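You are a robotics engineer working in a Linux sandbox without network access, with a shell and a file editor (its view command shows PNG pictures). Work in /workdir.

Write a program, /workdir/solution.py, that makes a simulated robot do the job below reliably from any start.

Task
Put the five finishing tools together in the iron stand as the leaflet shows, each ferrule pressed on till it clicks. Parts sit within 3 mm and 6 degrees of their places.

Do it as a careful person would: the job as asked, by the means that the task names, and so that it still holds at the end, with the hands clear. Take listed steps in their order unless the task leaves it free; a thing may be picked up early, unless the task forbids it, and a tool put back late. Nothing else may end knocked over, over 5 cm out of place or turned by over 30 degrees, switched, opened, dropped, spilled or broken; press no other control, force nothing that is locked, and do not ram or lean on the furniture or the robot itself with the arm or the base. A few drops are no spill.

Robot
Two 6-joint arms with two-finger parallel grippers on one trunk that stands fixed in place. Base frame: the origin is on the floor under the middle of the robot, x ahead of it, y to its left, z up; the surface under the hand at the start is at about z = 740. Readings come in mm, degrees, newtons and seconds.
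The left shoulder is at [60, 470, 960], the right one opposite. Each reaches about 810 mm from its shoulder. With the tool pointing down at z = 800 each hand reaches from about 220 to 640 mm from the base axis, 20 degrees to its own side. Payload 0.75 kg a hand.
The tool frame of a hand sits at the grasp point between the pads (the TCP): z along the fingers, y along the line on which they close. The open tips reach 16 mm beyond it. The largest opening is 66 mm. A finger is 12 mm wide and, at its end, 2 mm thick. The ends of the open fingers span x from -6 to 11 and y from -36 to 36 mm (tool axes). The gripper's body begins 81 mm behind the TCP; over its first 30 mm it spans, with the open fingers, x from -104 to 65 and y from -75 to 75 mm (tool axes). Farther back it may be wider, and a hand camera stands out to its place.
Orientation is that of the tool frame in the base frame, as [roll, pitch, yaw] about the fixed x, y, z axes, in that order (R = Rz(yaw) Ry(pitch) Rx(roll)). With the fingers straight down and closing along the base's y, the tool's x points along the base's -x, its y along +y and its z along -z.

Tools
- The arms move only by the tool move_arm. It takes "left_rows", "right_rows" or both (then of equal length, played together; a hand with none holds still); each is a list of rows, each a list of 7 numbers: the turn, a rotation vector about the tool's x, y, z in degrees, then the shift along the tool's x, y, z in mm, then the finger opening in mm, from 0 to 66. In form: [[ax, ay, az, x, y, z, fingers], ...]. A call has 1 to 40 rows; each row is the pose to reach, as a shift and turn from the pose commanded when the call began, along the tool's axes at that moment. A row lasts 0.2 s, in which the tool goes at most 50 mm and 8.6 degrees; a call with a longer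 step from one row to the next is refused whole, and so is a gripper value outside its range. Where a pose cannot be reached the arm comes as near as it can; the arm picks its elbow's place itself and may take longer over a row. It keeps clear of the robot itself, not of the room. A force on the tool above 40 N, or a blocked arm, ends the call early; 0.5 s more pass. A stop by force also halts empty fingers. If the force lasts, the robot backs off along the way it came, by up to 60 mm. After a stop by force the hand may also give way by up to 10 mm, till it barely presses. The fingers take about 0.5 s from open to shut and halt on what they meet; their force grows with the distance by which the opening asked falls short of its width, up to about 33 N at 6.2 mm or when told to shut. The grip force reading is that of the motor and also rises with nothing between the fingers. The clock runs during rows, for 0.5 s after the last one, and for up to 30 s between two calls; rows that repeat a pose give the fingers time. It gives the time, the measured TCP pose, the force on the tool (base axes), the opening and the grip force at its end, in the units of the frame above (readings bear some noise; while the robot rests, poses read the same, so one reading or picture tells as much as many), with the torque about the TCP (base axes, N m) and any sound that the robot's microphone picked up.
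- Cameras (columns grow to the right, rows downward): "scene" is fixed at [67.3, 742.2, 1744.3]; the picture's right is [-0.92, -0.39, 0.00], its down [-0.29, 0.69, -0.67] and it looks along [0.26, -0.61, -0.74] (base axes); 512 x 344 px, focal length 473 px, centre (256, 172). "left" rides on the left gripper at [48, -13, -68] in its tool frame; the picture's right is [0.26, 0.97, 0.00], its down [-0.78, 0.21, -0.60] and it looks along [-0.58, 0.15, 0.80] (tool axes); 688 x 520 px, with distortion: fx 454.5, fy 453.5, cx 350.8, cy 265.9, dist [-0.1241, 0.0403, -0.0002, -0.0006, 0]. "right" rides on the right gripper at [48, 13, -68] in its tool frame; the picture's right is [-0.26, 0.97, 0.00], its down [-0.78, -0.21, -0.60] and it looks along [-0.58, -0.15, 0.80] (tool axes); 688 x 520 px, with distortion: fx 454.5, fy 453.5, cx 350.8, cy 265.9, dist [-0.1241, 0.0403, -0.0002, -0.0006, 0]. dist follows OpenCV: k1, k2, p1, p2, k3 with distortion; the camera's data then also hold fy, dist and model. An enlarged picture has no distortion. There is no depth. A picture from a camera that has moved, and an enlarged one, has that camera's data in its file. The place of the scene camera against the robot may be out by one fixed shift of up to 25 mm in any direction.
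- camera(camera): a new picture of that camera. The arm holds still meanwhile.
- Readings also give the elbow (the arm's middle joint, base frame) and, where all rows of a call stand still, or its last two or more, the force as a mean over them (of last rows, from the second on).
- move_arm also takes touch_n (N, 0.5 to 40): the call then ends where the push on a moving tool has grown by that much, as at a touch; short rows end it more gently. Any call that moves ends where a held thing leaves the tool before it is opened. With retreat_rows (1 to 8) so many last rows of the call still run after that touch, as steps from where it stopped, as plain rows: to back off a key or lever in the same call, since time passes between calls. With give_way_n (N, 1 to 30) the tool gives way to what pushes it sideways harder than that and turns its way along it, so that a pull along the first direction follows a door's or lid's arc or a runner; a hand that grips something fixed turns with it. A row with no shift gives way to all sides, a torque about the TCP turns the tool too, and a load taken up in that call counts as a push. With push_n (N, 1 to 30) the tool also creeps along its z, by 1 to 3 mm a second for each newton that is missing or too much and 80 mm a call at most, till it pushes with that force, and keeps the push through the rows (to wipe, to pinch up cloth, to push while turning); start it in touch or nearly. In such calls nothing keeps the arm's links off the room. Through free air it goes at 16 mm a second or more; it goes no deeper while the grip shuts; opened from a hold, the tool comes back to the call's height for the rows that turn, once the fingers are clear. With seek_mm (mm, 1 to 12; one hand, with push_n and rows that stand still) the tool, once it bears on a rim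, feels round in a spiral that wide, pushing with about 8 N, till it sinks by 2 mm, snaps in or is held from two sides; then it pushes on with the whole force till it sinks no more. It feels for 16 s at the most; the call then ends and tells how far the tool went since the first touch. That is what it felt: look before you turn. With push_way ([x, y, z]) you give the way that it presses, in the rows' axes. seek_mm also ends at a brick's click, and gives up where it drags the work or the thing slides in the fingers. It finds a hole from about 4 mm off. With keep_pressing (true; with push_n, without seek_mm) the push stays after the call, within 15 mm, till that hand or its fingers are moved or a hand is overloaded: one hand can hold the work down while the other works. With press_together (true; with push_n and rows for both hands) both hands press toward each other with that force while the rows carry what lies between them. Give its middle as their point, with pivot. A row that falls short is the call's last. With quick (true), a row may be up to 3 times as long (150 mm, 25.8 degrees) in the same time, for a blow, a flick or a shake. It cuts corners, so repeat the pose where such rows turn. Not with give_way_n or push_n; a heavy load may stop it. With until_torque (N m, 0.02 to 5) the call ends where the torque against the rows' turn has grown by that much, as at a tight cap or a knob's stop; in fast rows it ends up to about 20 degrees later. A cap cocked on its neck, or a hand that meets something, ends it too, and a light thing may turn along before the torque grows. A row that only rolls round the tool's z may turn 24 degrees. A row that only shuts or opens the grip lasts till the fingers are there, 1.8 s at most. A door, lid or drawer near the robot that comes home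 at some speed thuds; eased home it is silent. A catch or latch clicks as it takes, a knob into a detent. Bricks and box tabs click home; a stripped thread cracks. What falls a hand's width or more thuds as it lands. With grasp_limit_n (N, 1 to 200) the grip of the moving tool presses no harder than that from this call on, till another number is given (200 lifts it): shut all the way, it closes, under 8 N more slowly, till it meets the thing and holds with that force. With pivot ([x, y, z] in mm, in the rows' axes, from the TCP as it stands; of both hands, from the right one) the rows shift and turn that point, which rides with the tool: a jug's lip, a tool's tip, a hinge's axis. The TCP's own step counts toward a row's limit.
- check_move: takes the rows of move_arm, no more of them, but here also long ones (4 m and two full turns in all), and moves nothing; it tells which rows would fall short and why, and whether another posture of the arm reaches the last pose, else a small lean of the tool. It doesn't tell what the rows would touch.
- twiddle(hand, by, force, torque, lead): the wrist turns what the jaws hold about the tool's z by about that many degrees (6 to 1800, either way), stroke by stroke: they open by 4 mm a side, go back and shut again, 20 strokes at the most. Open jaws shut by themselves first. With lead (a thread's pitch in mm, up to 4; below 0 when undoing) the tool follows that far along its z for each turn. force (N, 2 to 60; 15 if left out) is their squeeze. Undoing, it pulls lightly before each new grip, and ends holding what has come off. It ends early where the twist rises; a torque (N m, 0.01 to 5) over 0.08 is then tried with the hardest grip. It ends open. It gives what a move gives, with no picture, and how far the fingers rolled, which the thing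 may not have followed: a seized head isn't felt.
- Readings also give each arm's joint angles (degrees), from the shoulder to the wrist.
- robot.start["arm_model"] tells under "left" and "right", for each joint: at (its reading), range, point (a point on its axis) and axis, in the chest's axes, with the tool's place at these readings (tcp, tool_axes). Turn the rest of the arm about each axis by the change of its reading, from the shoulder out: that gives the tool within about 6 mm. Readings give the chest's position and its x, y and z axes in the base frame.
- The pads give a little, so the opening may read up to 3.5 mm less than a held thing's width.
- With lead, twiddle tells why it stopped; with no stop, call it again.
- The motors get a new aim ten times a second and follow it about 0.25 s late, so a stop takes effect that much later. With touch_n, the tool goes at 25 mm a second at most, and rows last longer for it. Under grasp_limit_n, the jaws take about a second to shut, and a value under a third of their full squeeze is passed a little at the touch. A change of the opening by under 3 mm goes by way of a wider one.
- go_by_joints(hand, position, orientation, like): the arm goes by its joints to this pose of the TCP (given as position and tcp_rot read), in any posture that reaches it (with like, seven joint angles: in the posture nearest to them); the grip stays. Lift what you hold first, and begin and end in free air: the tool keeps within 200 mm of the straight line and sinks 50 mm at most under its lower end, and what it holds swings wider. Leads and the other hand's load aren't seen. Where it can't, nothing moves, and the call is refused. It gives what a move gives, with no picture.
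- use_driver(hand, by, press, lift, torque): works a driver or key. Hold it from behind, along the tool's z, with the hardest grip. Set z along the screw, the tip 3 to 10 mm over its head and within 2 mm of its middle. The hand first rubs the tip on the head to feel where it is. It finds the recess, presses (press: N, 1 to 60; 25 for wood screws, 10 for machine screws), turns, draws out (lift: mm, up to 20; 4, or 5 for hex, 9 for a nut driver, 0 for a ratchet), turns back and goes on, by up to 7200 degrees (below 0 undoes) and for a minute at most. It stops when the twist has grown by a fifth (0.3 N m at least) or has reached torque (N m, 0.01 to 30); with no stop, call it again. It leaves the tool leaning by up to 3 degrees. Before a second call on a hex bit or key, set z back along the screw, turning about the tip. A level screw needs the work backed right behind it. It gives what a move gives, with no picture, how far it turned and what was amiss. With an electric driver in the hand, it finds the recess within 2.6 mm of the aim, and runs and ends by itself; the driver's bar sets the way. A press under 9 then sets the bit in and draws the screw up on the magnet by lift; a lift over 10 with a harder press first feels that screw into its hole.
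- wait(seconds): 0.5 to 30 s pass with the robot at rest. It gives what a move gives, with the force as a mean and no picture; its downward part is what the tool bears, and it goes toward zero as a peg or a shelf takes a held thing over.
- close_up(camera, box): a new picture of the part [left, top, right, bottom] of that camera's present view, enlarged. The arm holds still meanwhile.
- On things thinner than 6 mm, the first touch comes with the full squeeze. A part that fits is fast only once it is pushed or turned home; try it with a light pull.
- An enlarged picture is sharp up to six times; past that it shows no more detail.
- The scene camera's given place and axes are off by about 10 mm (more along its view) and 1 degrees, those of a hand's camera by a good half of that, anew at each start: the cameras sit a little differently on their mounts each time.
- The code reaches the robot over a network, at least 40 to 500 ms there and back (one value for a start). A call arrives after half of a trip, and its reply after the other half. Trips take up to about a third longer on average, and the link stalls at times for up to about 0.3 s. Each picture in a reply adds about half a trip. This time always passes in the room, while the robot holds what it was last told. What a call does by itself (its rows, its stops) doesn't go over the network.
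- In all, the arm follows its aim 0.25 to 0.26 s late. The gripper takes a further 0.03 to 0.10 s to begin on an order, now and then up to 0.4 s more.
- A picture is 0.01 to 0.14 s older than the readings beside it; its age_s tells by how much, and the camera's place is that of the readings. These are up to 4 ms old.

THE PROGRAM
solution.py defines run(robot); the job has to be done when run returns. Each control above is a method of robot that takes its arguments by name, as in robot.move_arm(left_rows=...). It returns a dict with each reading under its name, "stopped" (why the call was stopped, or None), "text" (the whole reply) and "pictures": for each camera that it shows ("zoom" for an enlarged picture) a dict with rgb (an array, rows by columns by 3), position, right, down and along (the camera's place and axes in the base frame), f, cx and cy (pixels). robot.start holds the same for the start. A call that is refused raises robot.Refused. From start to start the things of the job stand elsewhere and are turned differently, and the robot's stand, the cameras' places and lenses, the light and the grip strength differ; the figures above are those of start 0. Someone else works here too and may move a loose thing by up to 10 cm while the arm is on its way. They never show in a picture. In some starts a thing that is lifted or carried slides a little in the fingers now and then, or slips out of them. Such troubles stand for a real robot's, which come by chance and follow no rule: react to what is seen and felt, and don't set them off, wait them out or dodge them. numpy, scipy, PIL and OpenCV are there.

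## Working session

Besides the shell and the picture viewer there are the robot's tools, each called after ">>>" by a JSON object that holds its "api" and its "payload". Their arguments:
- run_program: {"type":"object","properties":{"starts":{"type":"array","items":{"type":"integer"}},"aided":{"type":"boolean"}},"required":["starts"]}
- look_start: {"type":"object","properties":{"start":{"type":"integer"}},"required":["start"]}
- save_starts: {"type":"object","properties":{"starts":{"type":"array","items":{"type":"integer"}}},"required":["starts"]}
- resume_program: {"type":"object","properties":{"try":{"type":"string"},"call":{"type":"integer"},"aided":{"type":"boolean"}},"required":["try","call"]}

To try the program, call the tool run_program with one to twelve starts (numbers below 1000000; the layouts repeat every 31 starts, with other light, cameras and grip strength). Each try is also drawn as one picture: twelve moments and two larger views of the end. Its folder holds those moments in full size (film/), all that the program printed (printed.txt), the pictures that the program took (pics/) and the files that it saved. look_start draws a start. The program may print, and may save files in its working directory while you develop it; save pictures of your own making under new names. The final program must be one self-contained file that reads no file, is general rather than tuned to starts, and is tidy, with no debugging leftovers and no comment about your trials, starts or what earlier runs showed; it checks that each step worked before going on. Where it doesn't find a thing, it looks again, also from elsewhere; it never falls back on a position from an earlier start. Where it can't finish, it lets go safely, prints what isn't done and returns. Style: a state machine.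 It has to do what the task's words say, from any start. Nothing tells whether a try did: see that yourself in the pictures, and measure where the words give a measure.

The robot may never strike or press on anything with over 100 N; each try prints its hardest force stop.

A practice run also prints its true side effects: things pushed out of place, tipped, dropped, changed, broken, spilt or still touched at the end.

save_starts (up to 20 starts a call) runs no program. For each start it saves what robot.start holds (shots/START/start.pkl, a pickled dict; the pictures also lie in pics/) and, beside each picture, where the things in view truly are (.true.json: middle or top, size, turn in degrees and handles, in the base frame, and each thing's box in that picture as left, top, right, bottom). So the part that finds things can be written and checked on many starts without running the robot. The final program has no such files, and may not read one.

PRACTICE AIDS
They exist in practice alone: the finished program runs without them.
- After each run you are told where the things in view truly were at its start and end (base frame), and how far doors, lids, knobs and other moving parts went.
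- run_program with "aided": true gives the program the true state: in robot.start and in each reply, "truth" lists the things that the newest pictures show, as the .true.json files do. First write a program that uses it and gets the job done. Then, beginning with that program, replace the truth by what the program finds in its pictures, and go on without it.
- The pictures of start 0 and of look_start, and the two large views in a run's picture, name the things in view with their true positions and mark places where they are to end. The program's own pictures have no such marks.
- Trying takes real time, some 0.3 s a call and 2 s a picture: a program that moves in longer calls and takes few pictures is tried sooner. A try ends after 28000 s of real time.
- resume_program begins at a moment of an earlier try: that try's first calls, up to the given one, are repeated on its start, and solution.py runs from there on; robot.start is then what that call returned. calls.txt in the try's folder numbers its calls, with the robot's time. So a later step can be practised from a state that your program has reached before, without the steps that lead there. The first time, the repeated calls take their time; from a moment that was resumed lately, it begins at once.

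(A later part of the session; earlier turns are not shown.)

View /workdir/tmp/s218b.png

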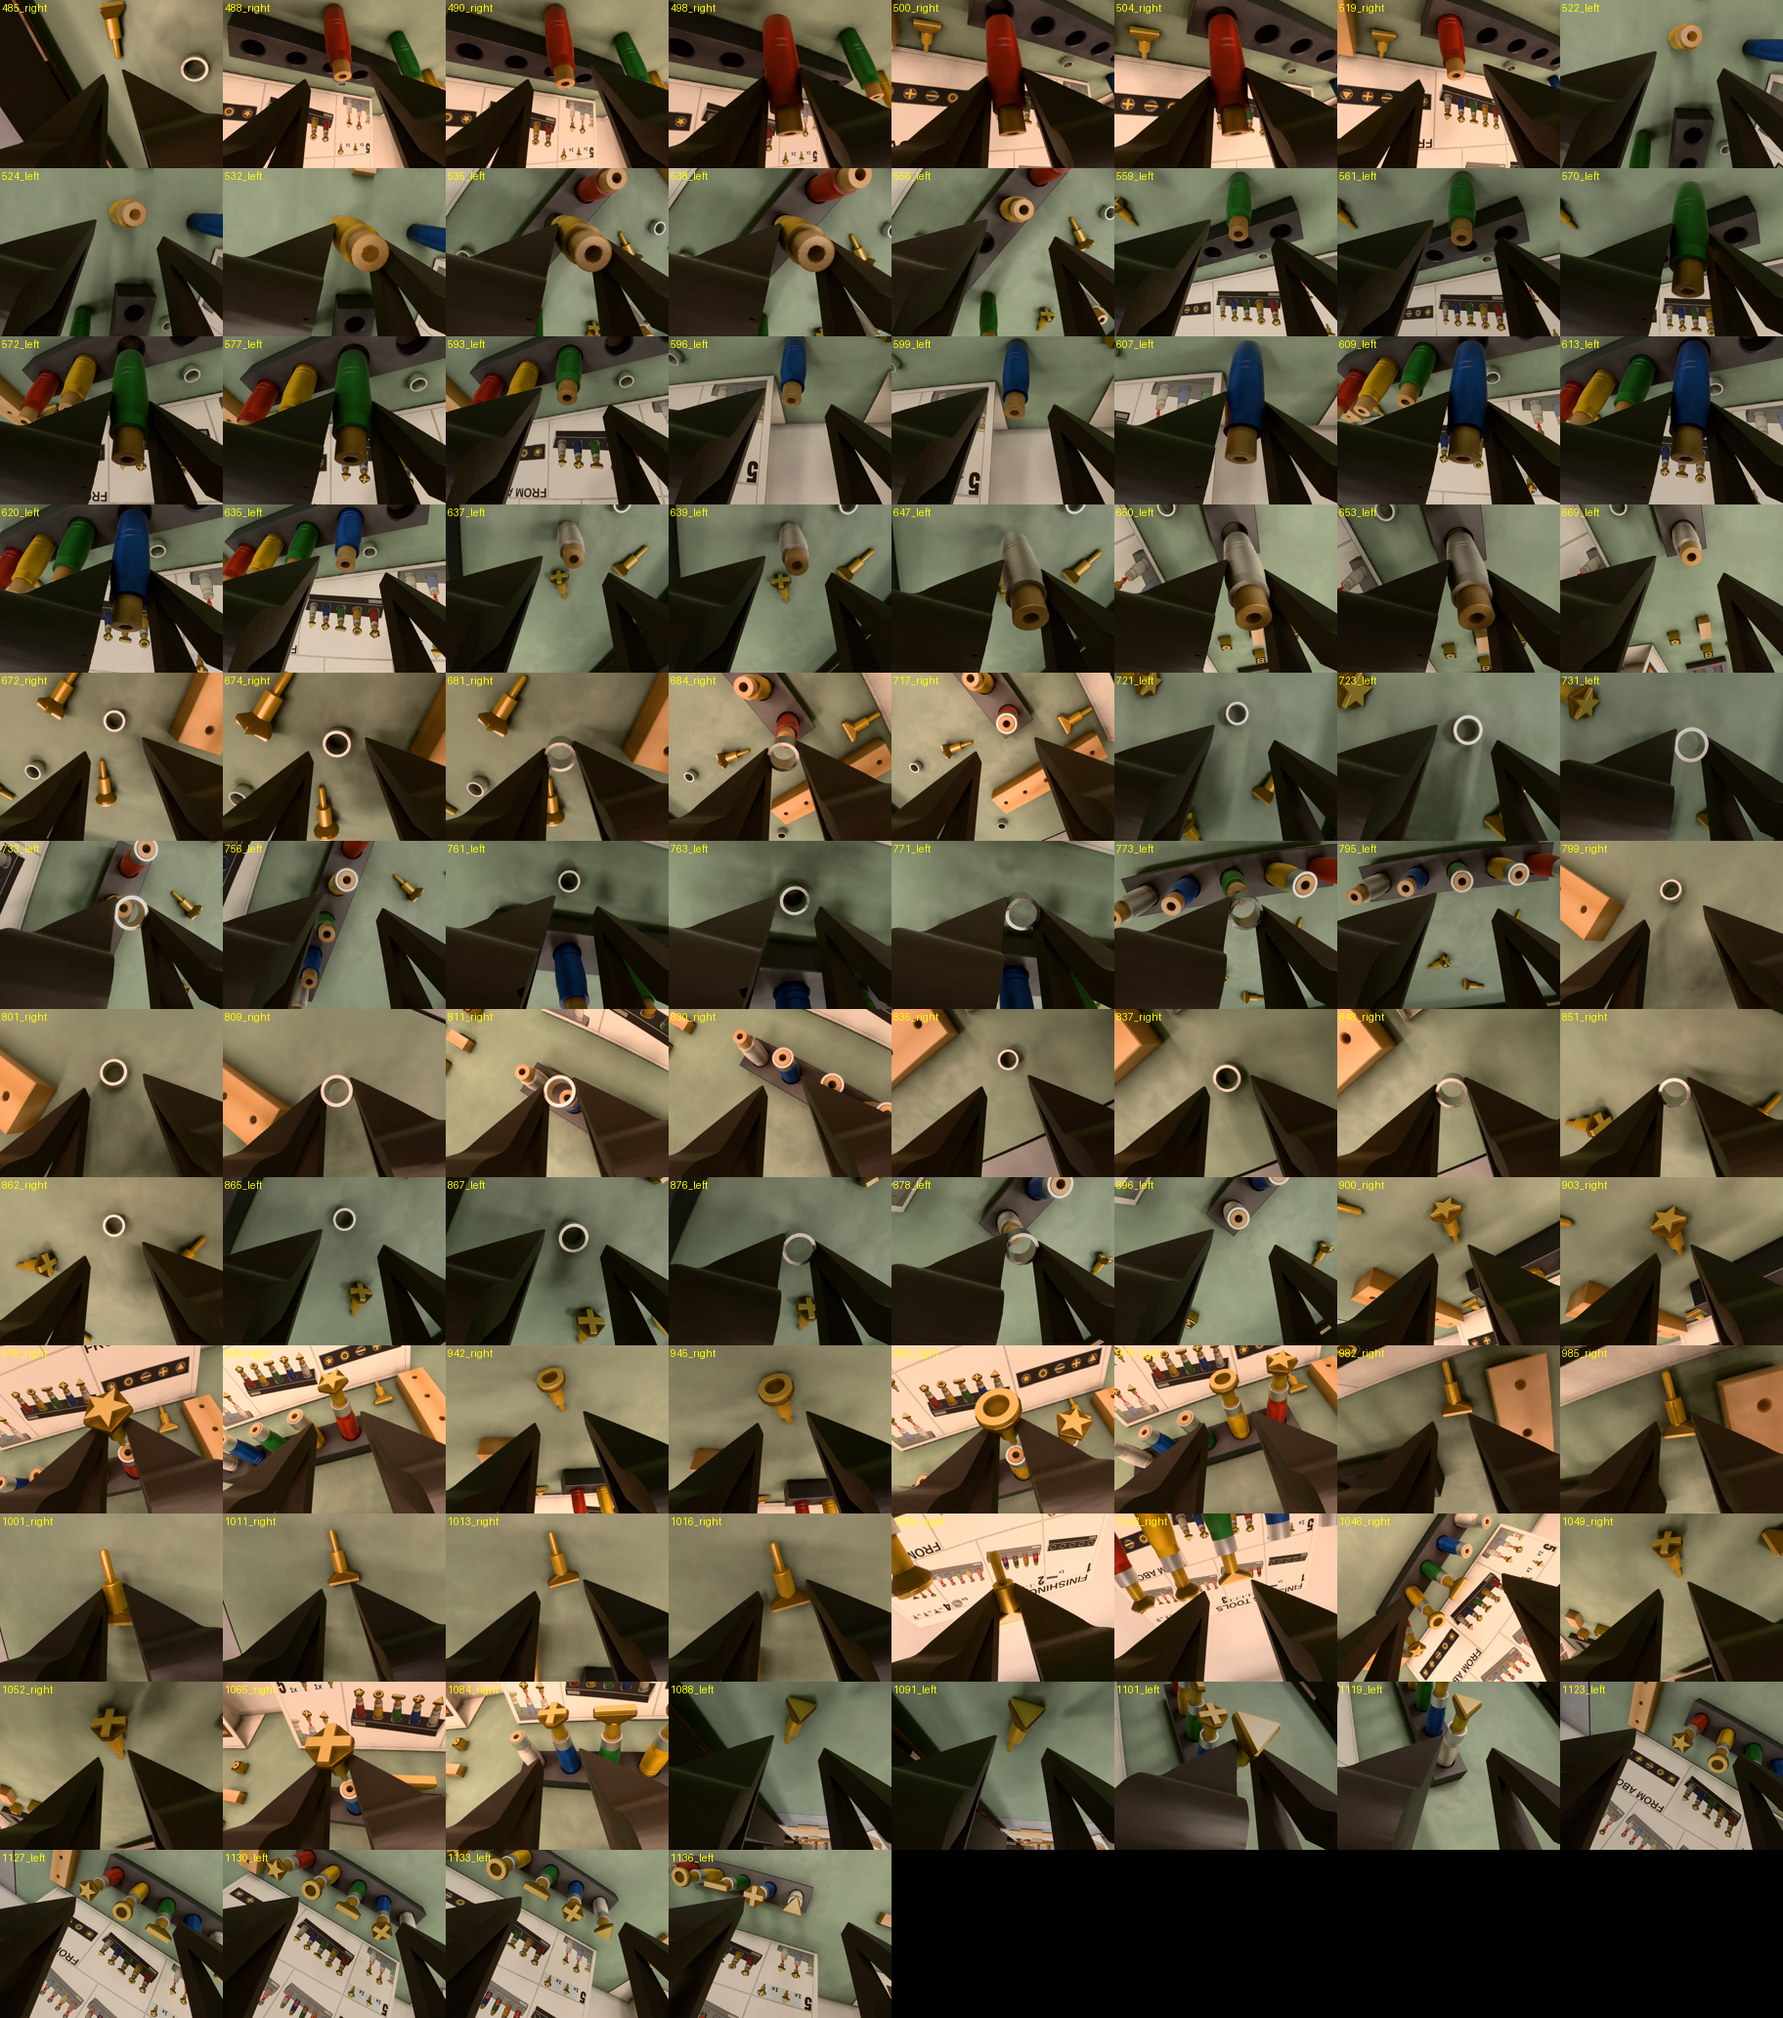

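View /workdir/tmp/s215a.png

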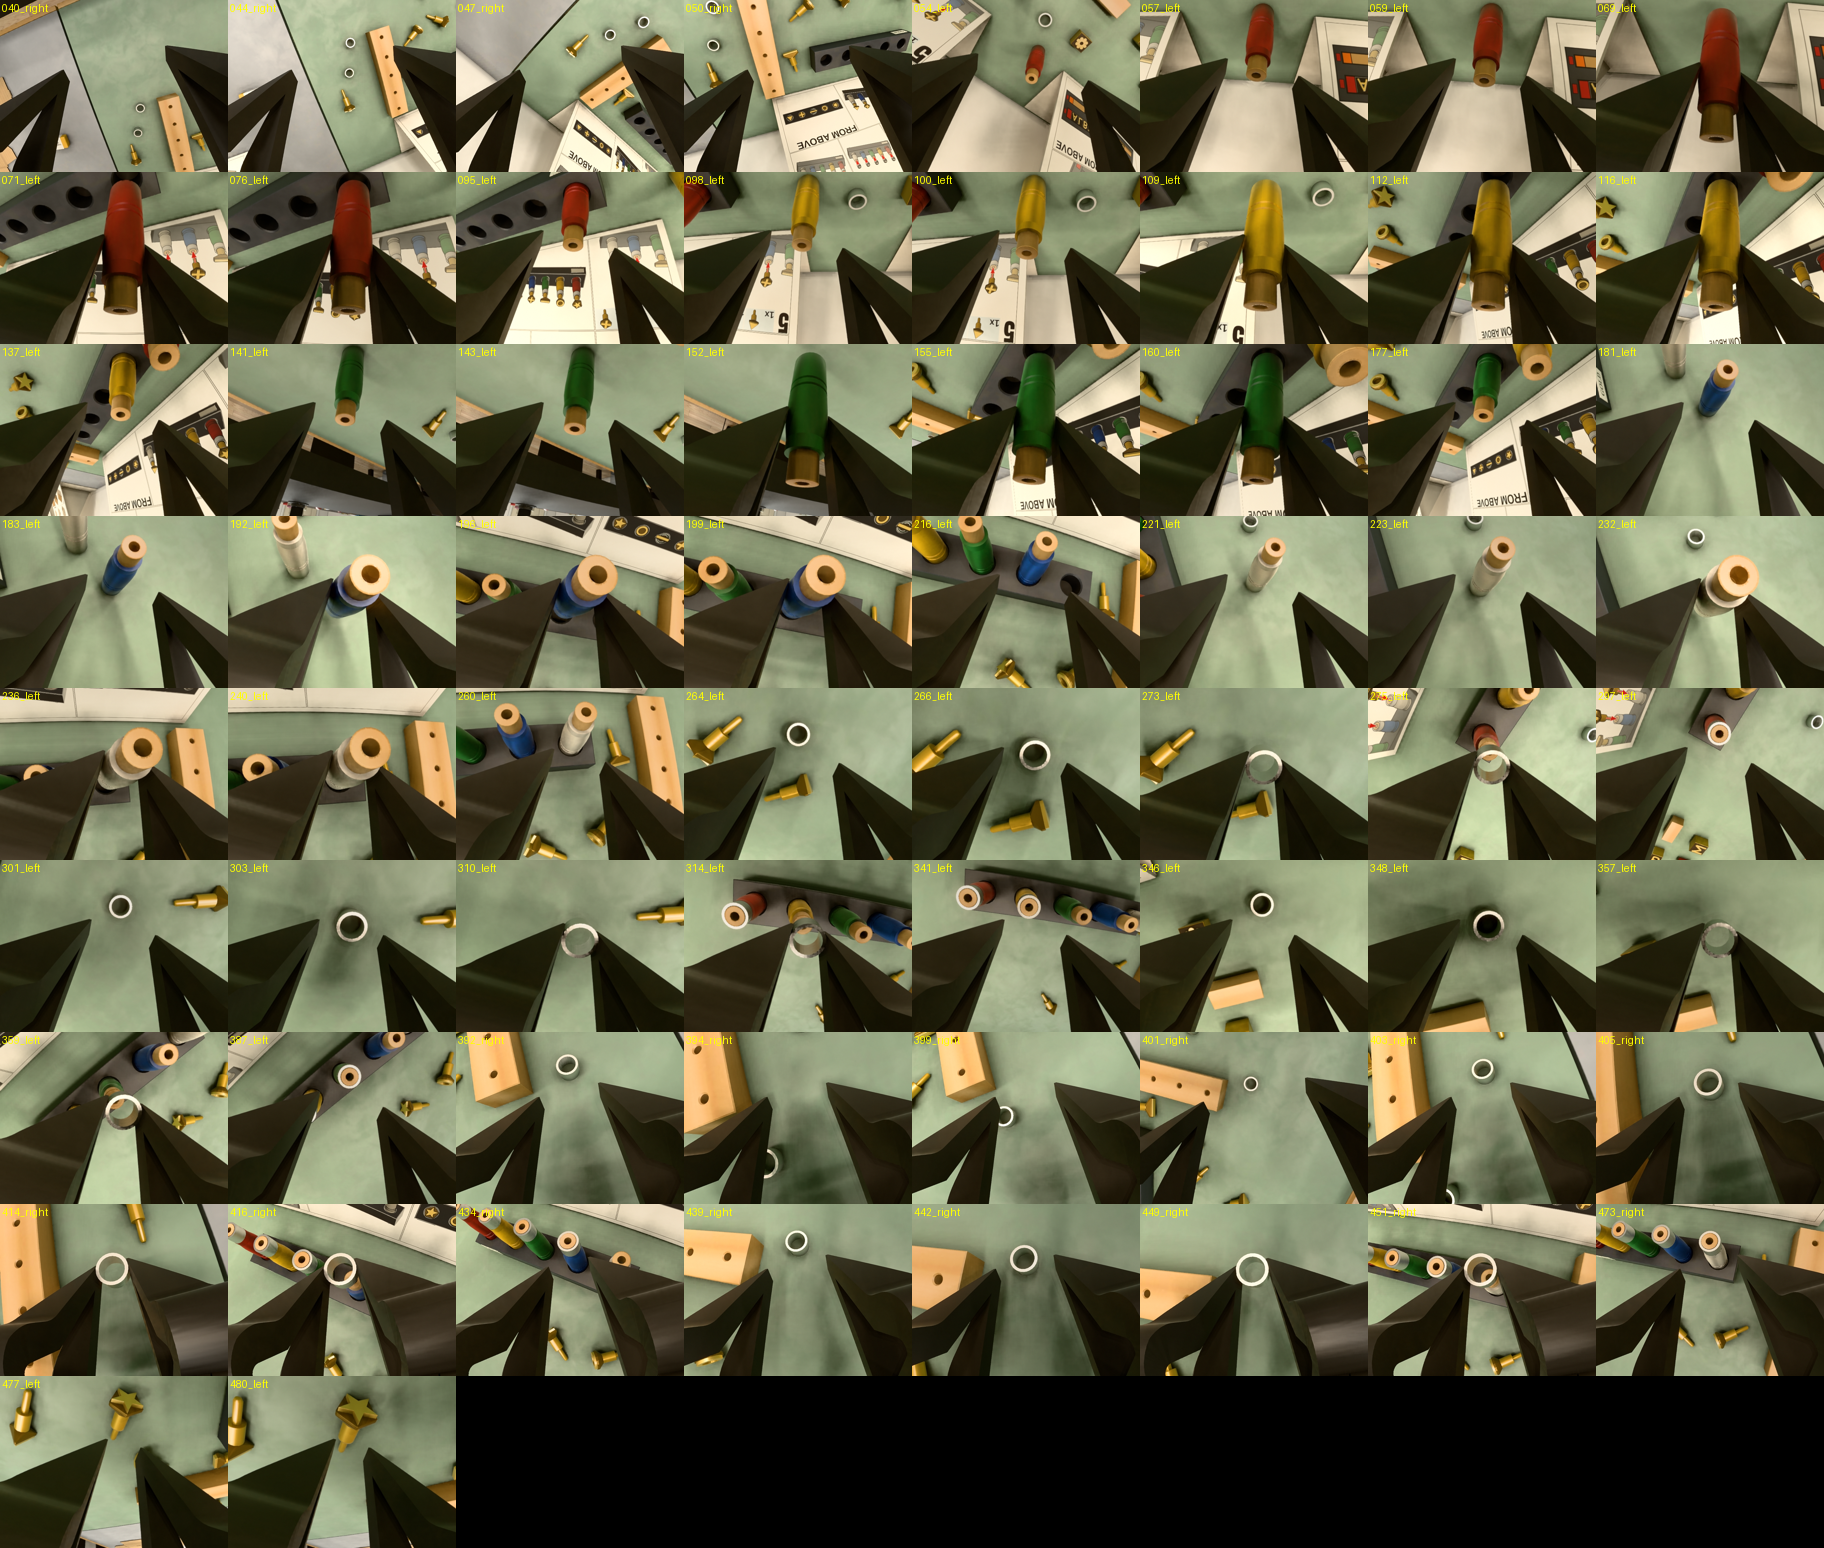

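```bash
cd /workdir; sed -n 1,30p solution.py; grep -n -i "click\|snap" solution.py | cut -c1-160; sed -n 330,500p src/k_job.py
```

```text
"""Puts the five finishing tools together in the iron stand, in the leaflet's order: handles, ferrules, heads.

The hands' cameras find each thing by laying a model of its shape onto their pictures. One Kalman filter keeps the
things' poses together with the errors of the arms' readings, so that a held part can be steered onto its place.

The job is the state machine in class Job, at the end of this file. Its main states are

    at first        begin -> survey -> find_stand
    for each part   choose -> pick_up -> weigh_up -> fit -> seat -> release -> check
    at last         review, then the hands withdraw

and its side states are

    search          a part is missing: looks again, also from elsewhere
    shove, relay    a part cannot be taken or fitted as it lies: pushes it free, or sets it down anew
    take_out        a part has come to lie where the tools bar the way to it: sets them aside for a while
    doubt_stand     the stand is not seen where it was
    mend            a fitted part sits too high or is turned
    recover         a move was stopped, or a part has moved, slid or slipped out
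"""

import itertools
from dataclasses import dataclass, replace
from functools import cached_property, lru_cache
from types import SimpleNamespace

import cv2
import numpy as np
from scipy.spatial import ConvexHull
from scipy.spatial.transform import Rotation
438:        self.clicks = 0
450:        self.clicks += any(sound in reply["text"] for sound in ("snap", "click"))
884:        self.clicked = False
2426:        """Pushes the held part down till it sits, and a ferrule till it has clicked."""
2430:        extra, clicks = 0.0, hand.clicks
2433:            part.clicked |= hand.clicks > clicks
2435:            sits = part.clicked if part.kind is FERRULE else left() < 2 and went < 0.7
2439:        part.clicked |= hand.clicks > clicks
2807:        if self.depth() < self.part.kind.safe_depth and not self.part.clicked:
2815:        proud = part.kind is FERRULE and not part.clicked
2828:        home = part.clicked or self.mends[slot] > 1 and off[2, 3] < 0.8       # a click may go unheard
            self.put_back()
        else:
            self.set_down(rest)
        self.look()
        return self.choose

    def fit(self):
        """Carries the part over its place and enters it."""
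        part, held = self.part, self.part.local
        self.travel(self.hand.joints(shifted(self.goal(), (part.kind.depth + 20) * UP) @ inv(held)))
        if not (self.look().fits.get(self.world.stand) or self.fitted or self.stand_doubts):
            return self.doubt_stand
        if part.shifted_from(held):
            raise Mishap("the held part has shifted")
        self.enter(self.goal)
        return self.seat

    def doubt_stand(self):
        """Looks whether the empty stand is still where it was. If not, puts the part back and finds it anew."""
        stand = self.world.stand
        self.stand_doubts += 1
        for aside in (-70, 70):
            if self.go_to_view(stand.middle + [aside, 0, 0], 360) and self.look().fits.get(stand):
                return self.fit
        self.turn = None
        self.put_back()
        self.world.forget(stand)
        return self.choose

    def depth(self):
        """How deep the held part is in its place, or over it; minus infinity where it is elsewhere."""
        off = None if self.turn is None else (self.part.pose - self.goal())[:3, 3]
        return self.part.kind.depth - off[2] if off is not None and norm(off[:2]) < 6 else -np.inf

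    def seat(self):
        self.push_home(self.goal)
        if self.depth() < self.part.kind.safe_depth and not self.part.clicked:
            raise Mishap("the part sticks")
        return self.release

    def release(self):
        """Leaves the part in its place. All but a ferrule sink home by their own weight."""
        part, left = self.part, self.part.kind.depth - self.depth()
        T = upright(part.pose, self.goal()[:3, 3])
        proud = part.kind is FERRULE and not part.clicked
        self.fitted[self.slot], self.turn = part, None
        self.let_go(shifted(T, proud * np.clip(left, 0, 10) * UP), 6 if proud or left > 2.5 else 1.5, fitted=True)
        return self.check

    # Checking

    def fault(self, slot):
        """What is amiss with a fitted part, if anything."""
        part = self.fitted[slot]
        off = inv(self.planned_place(*slot)) @ part.pose
        if norm(off[:2, 3]) > 5 or off[2, 2] < 0.98 or off[2, 3] > part.kind.depth - 1:
            return "out"
        home = part.clicked or self.mends[slot] > 1 and off[2, 3] < 0.8       # a click may go unheard
        if not home if part.kind is FERRULE else off[2, 3] > 3:
            return "high"
        if part.kind.fold and abs(wrap(heading(off[:2, 0]), 2 * np.pi / part.kind.fold)) > 3 * DEG:
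            return "turned"
        return None

    def inspect(self, slot):
        """Looks at a fitted part from where the hand is, and tells its fault."""
        part = self.fitted[slot]
        fits = [self.look().fits.get(part)]
        if part.kind is not HANDLE or not fits[0]:
            fits.append(self.look_closely(part.middle, 40).fits.get(part))
        seen = any(fit and (part.kind.name not in HEADS or brass_share(fit) > 0.3) for fit in fits)
        return self.fault(slot) if seen else "out"

    def check(self):
        """Looks whether the part sits as it should. What is in doubt from close by is judged anew from above."""
        slot = self.slot
        part, fault = self.fitted[slot], self.inspect(slot)
        sidelong = part.kind.fold and unit(self.hand.camera()[:3, 3] - part.middle)[2] < 0.35
        for side in (-0.6, 0.6, 0):
            toward = side * self.world.stand.pose[:3, 1] - UP
            if (sidelong or fault == "out") and self.go_to_view(part.middle, 200, toward):
                self.world.put(part, upright(part.pose, (*self.place(*slot)[:2, 3], part.pose[2, 3])), 3, fitted=True)
                fault, sidelong = self.inspect(slot), False
        self.faults[slot] = fault
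        if fault == "out":
            self.hint = part.middle
            self.world.forget(self.fitted.pop(slot))
            return self.choose
        ferrule = self.fitted.get((FERRULE, slot[1]))
        if ferrule and ferrule not in self.world.things:        # it has come back on its handle
            ferrule.local = self.place(FERRULE, slot[1])
            self.world.add(ferrule, ferrule.freedom * 3 ** 2)
        return self.mend if fault and self.mends[slot] < MOST_MENDS else self.choose

    def mend(self):
        """Takes a fitted part again where it sits, to push it home or to turn it right."""
        slot = self.slot
        part = self.part = self.fitted[slot]
        self.mends[slot] += 1
        goal = nearest_alike(part.kind, self.place(*slot), part.pose)
        if not self.regrip(goal):
            return self.choose
        self.turn = inv(self.place(*slot)) @ goal
        self.look_closely(part.middle, 36)
        if part.kind.fold:
            start, weights = part.pose, np.diag(1 / tolerance(1.2, 1.5, 2, 1))
            change = gap(start, shifted(self.goal(), UP * max(part.kind.depth - self.depth(), 1.5)))
            for share in np.linspace(0, 1, int(norm(change[3:]) / (7 * DEG)) + 2)[1:]:
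                self.steer(nudged(start, share * change) @ inv(part.local), part.local[:3, 3], weights, 6)
        return self.seat

    def review(self):
        """Looks over all five tools once more."""
        self.reviews += 1
        for slot in SLOTS[-5:]:
            fault = self.inspect(slot) if self.go_to_view(self.fitted[slot].middle, 200) else self.fault(slot)
            if fault and self.mends[slot] < MOST_MENDS and self.reviews < MOST_REVIEWS:
                self.slot = slot
                return self.check
        return None

    # When things go wrong

    def recover(self):
        """Gets clear after a mishap and takes stock."""
        hand, part, world = self.hand, self.hand.load, self.world
        if part and self.depth() > (-25 if hand.slipped else part.kind.safe_depth):
            return self.release
        if hand.slipped:
            self.hint, hand.load = part.middle, None
            world.forget(part)
        elif part:
            part.troubles += 1
            self.rise(8, 35)
            self.slot = self.slot if part.troubles % 2 else None
            return self.weigh_up
        if hand.opening < 10:
            self.verify(hand.set_fingers(30))
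        self.back_off()
        self.look()
        for thing in self.loose():
            if thing.misses > 1:
                world.forget(thing)
        return self.check if self.slot in self.fitted else self.choose if self.shots else self.survey

    def finish(self):
        """Lets go of whatever is held, takes the hands clear and tells what is not done."""
        for _ in range(3):
            try:
                if self.hand.load and self.depth() > self.part.kind.safe_depth:
                    self.release()
                elif self.hand.load and not self.hand.slipped:
                    self.put_back()
                self.hand.load = None
                for hand in sorted(self.hands, key=lambda hand: hand is not self.hand):
                    self.hand = hand
                    self.travel(WITHDRAWN[hand.side])
                break
            except (Mishap, self.robot.Refused):
                continue
        undone = [slot_name(*slot) for slot in SLOTS if slot not in self.fitted or self.faults.get(slot)]
        if undone:
            print("Not done:", ", ".join(undone))


def run(robot):
    Job(robot).run()
```

```bash
cd /workdir; for d in runs/046_start*; do cmp solution.py $d/solution.py || echo DIFF $d; done; python -c "import solution; print(callable(solution.run))"; grep -nE "open\(|truth|pickle|imread|imwrite" solution.py
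```

```text
True
```

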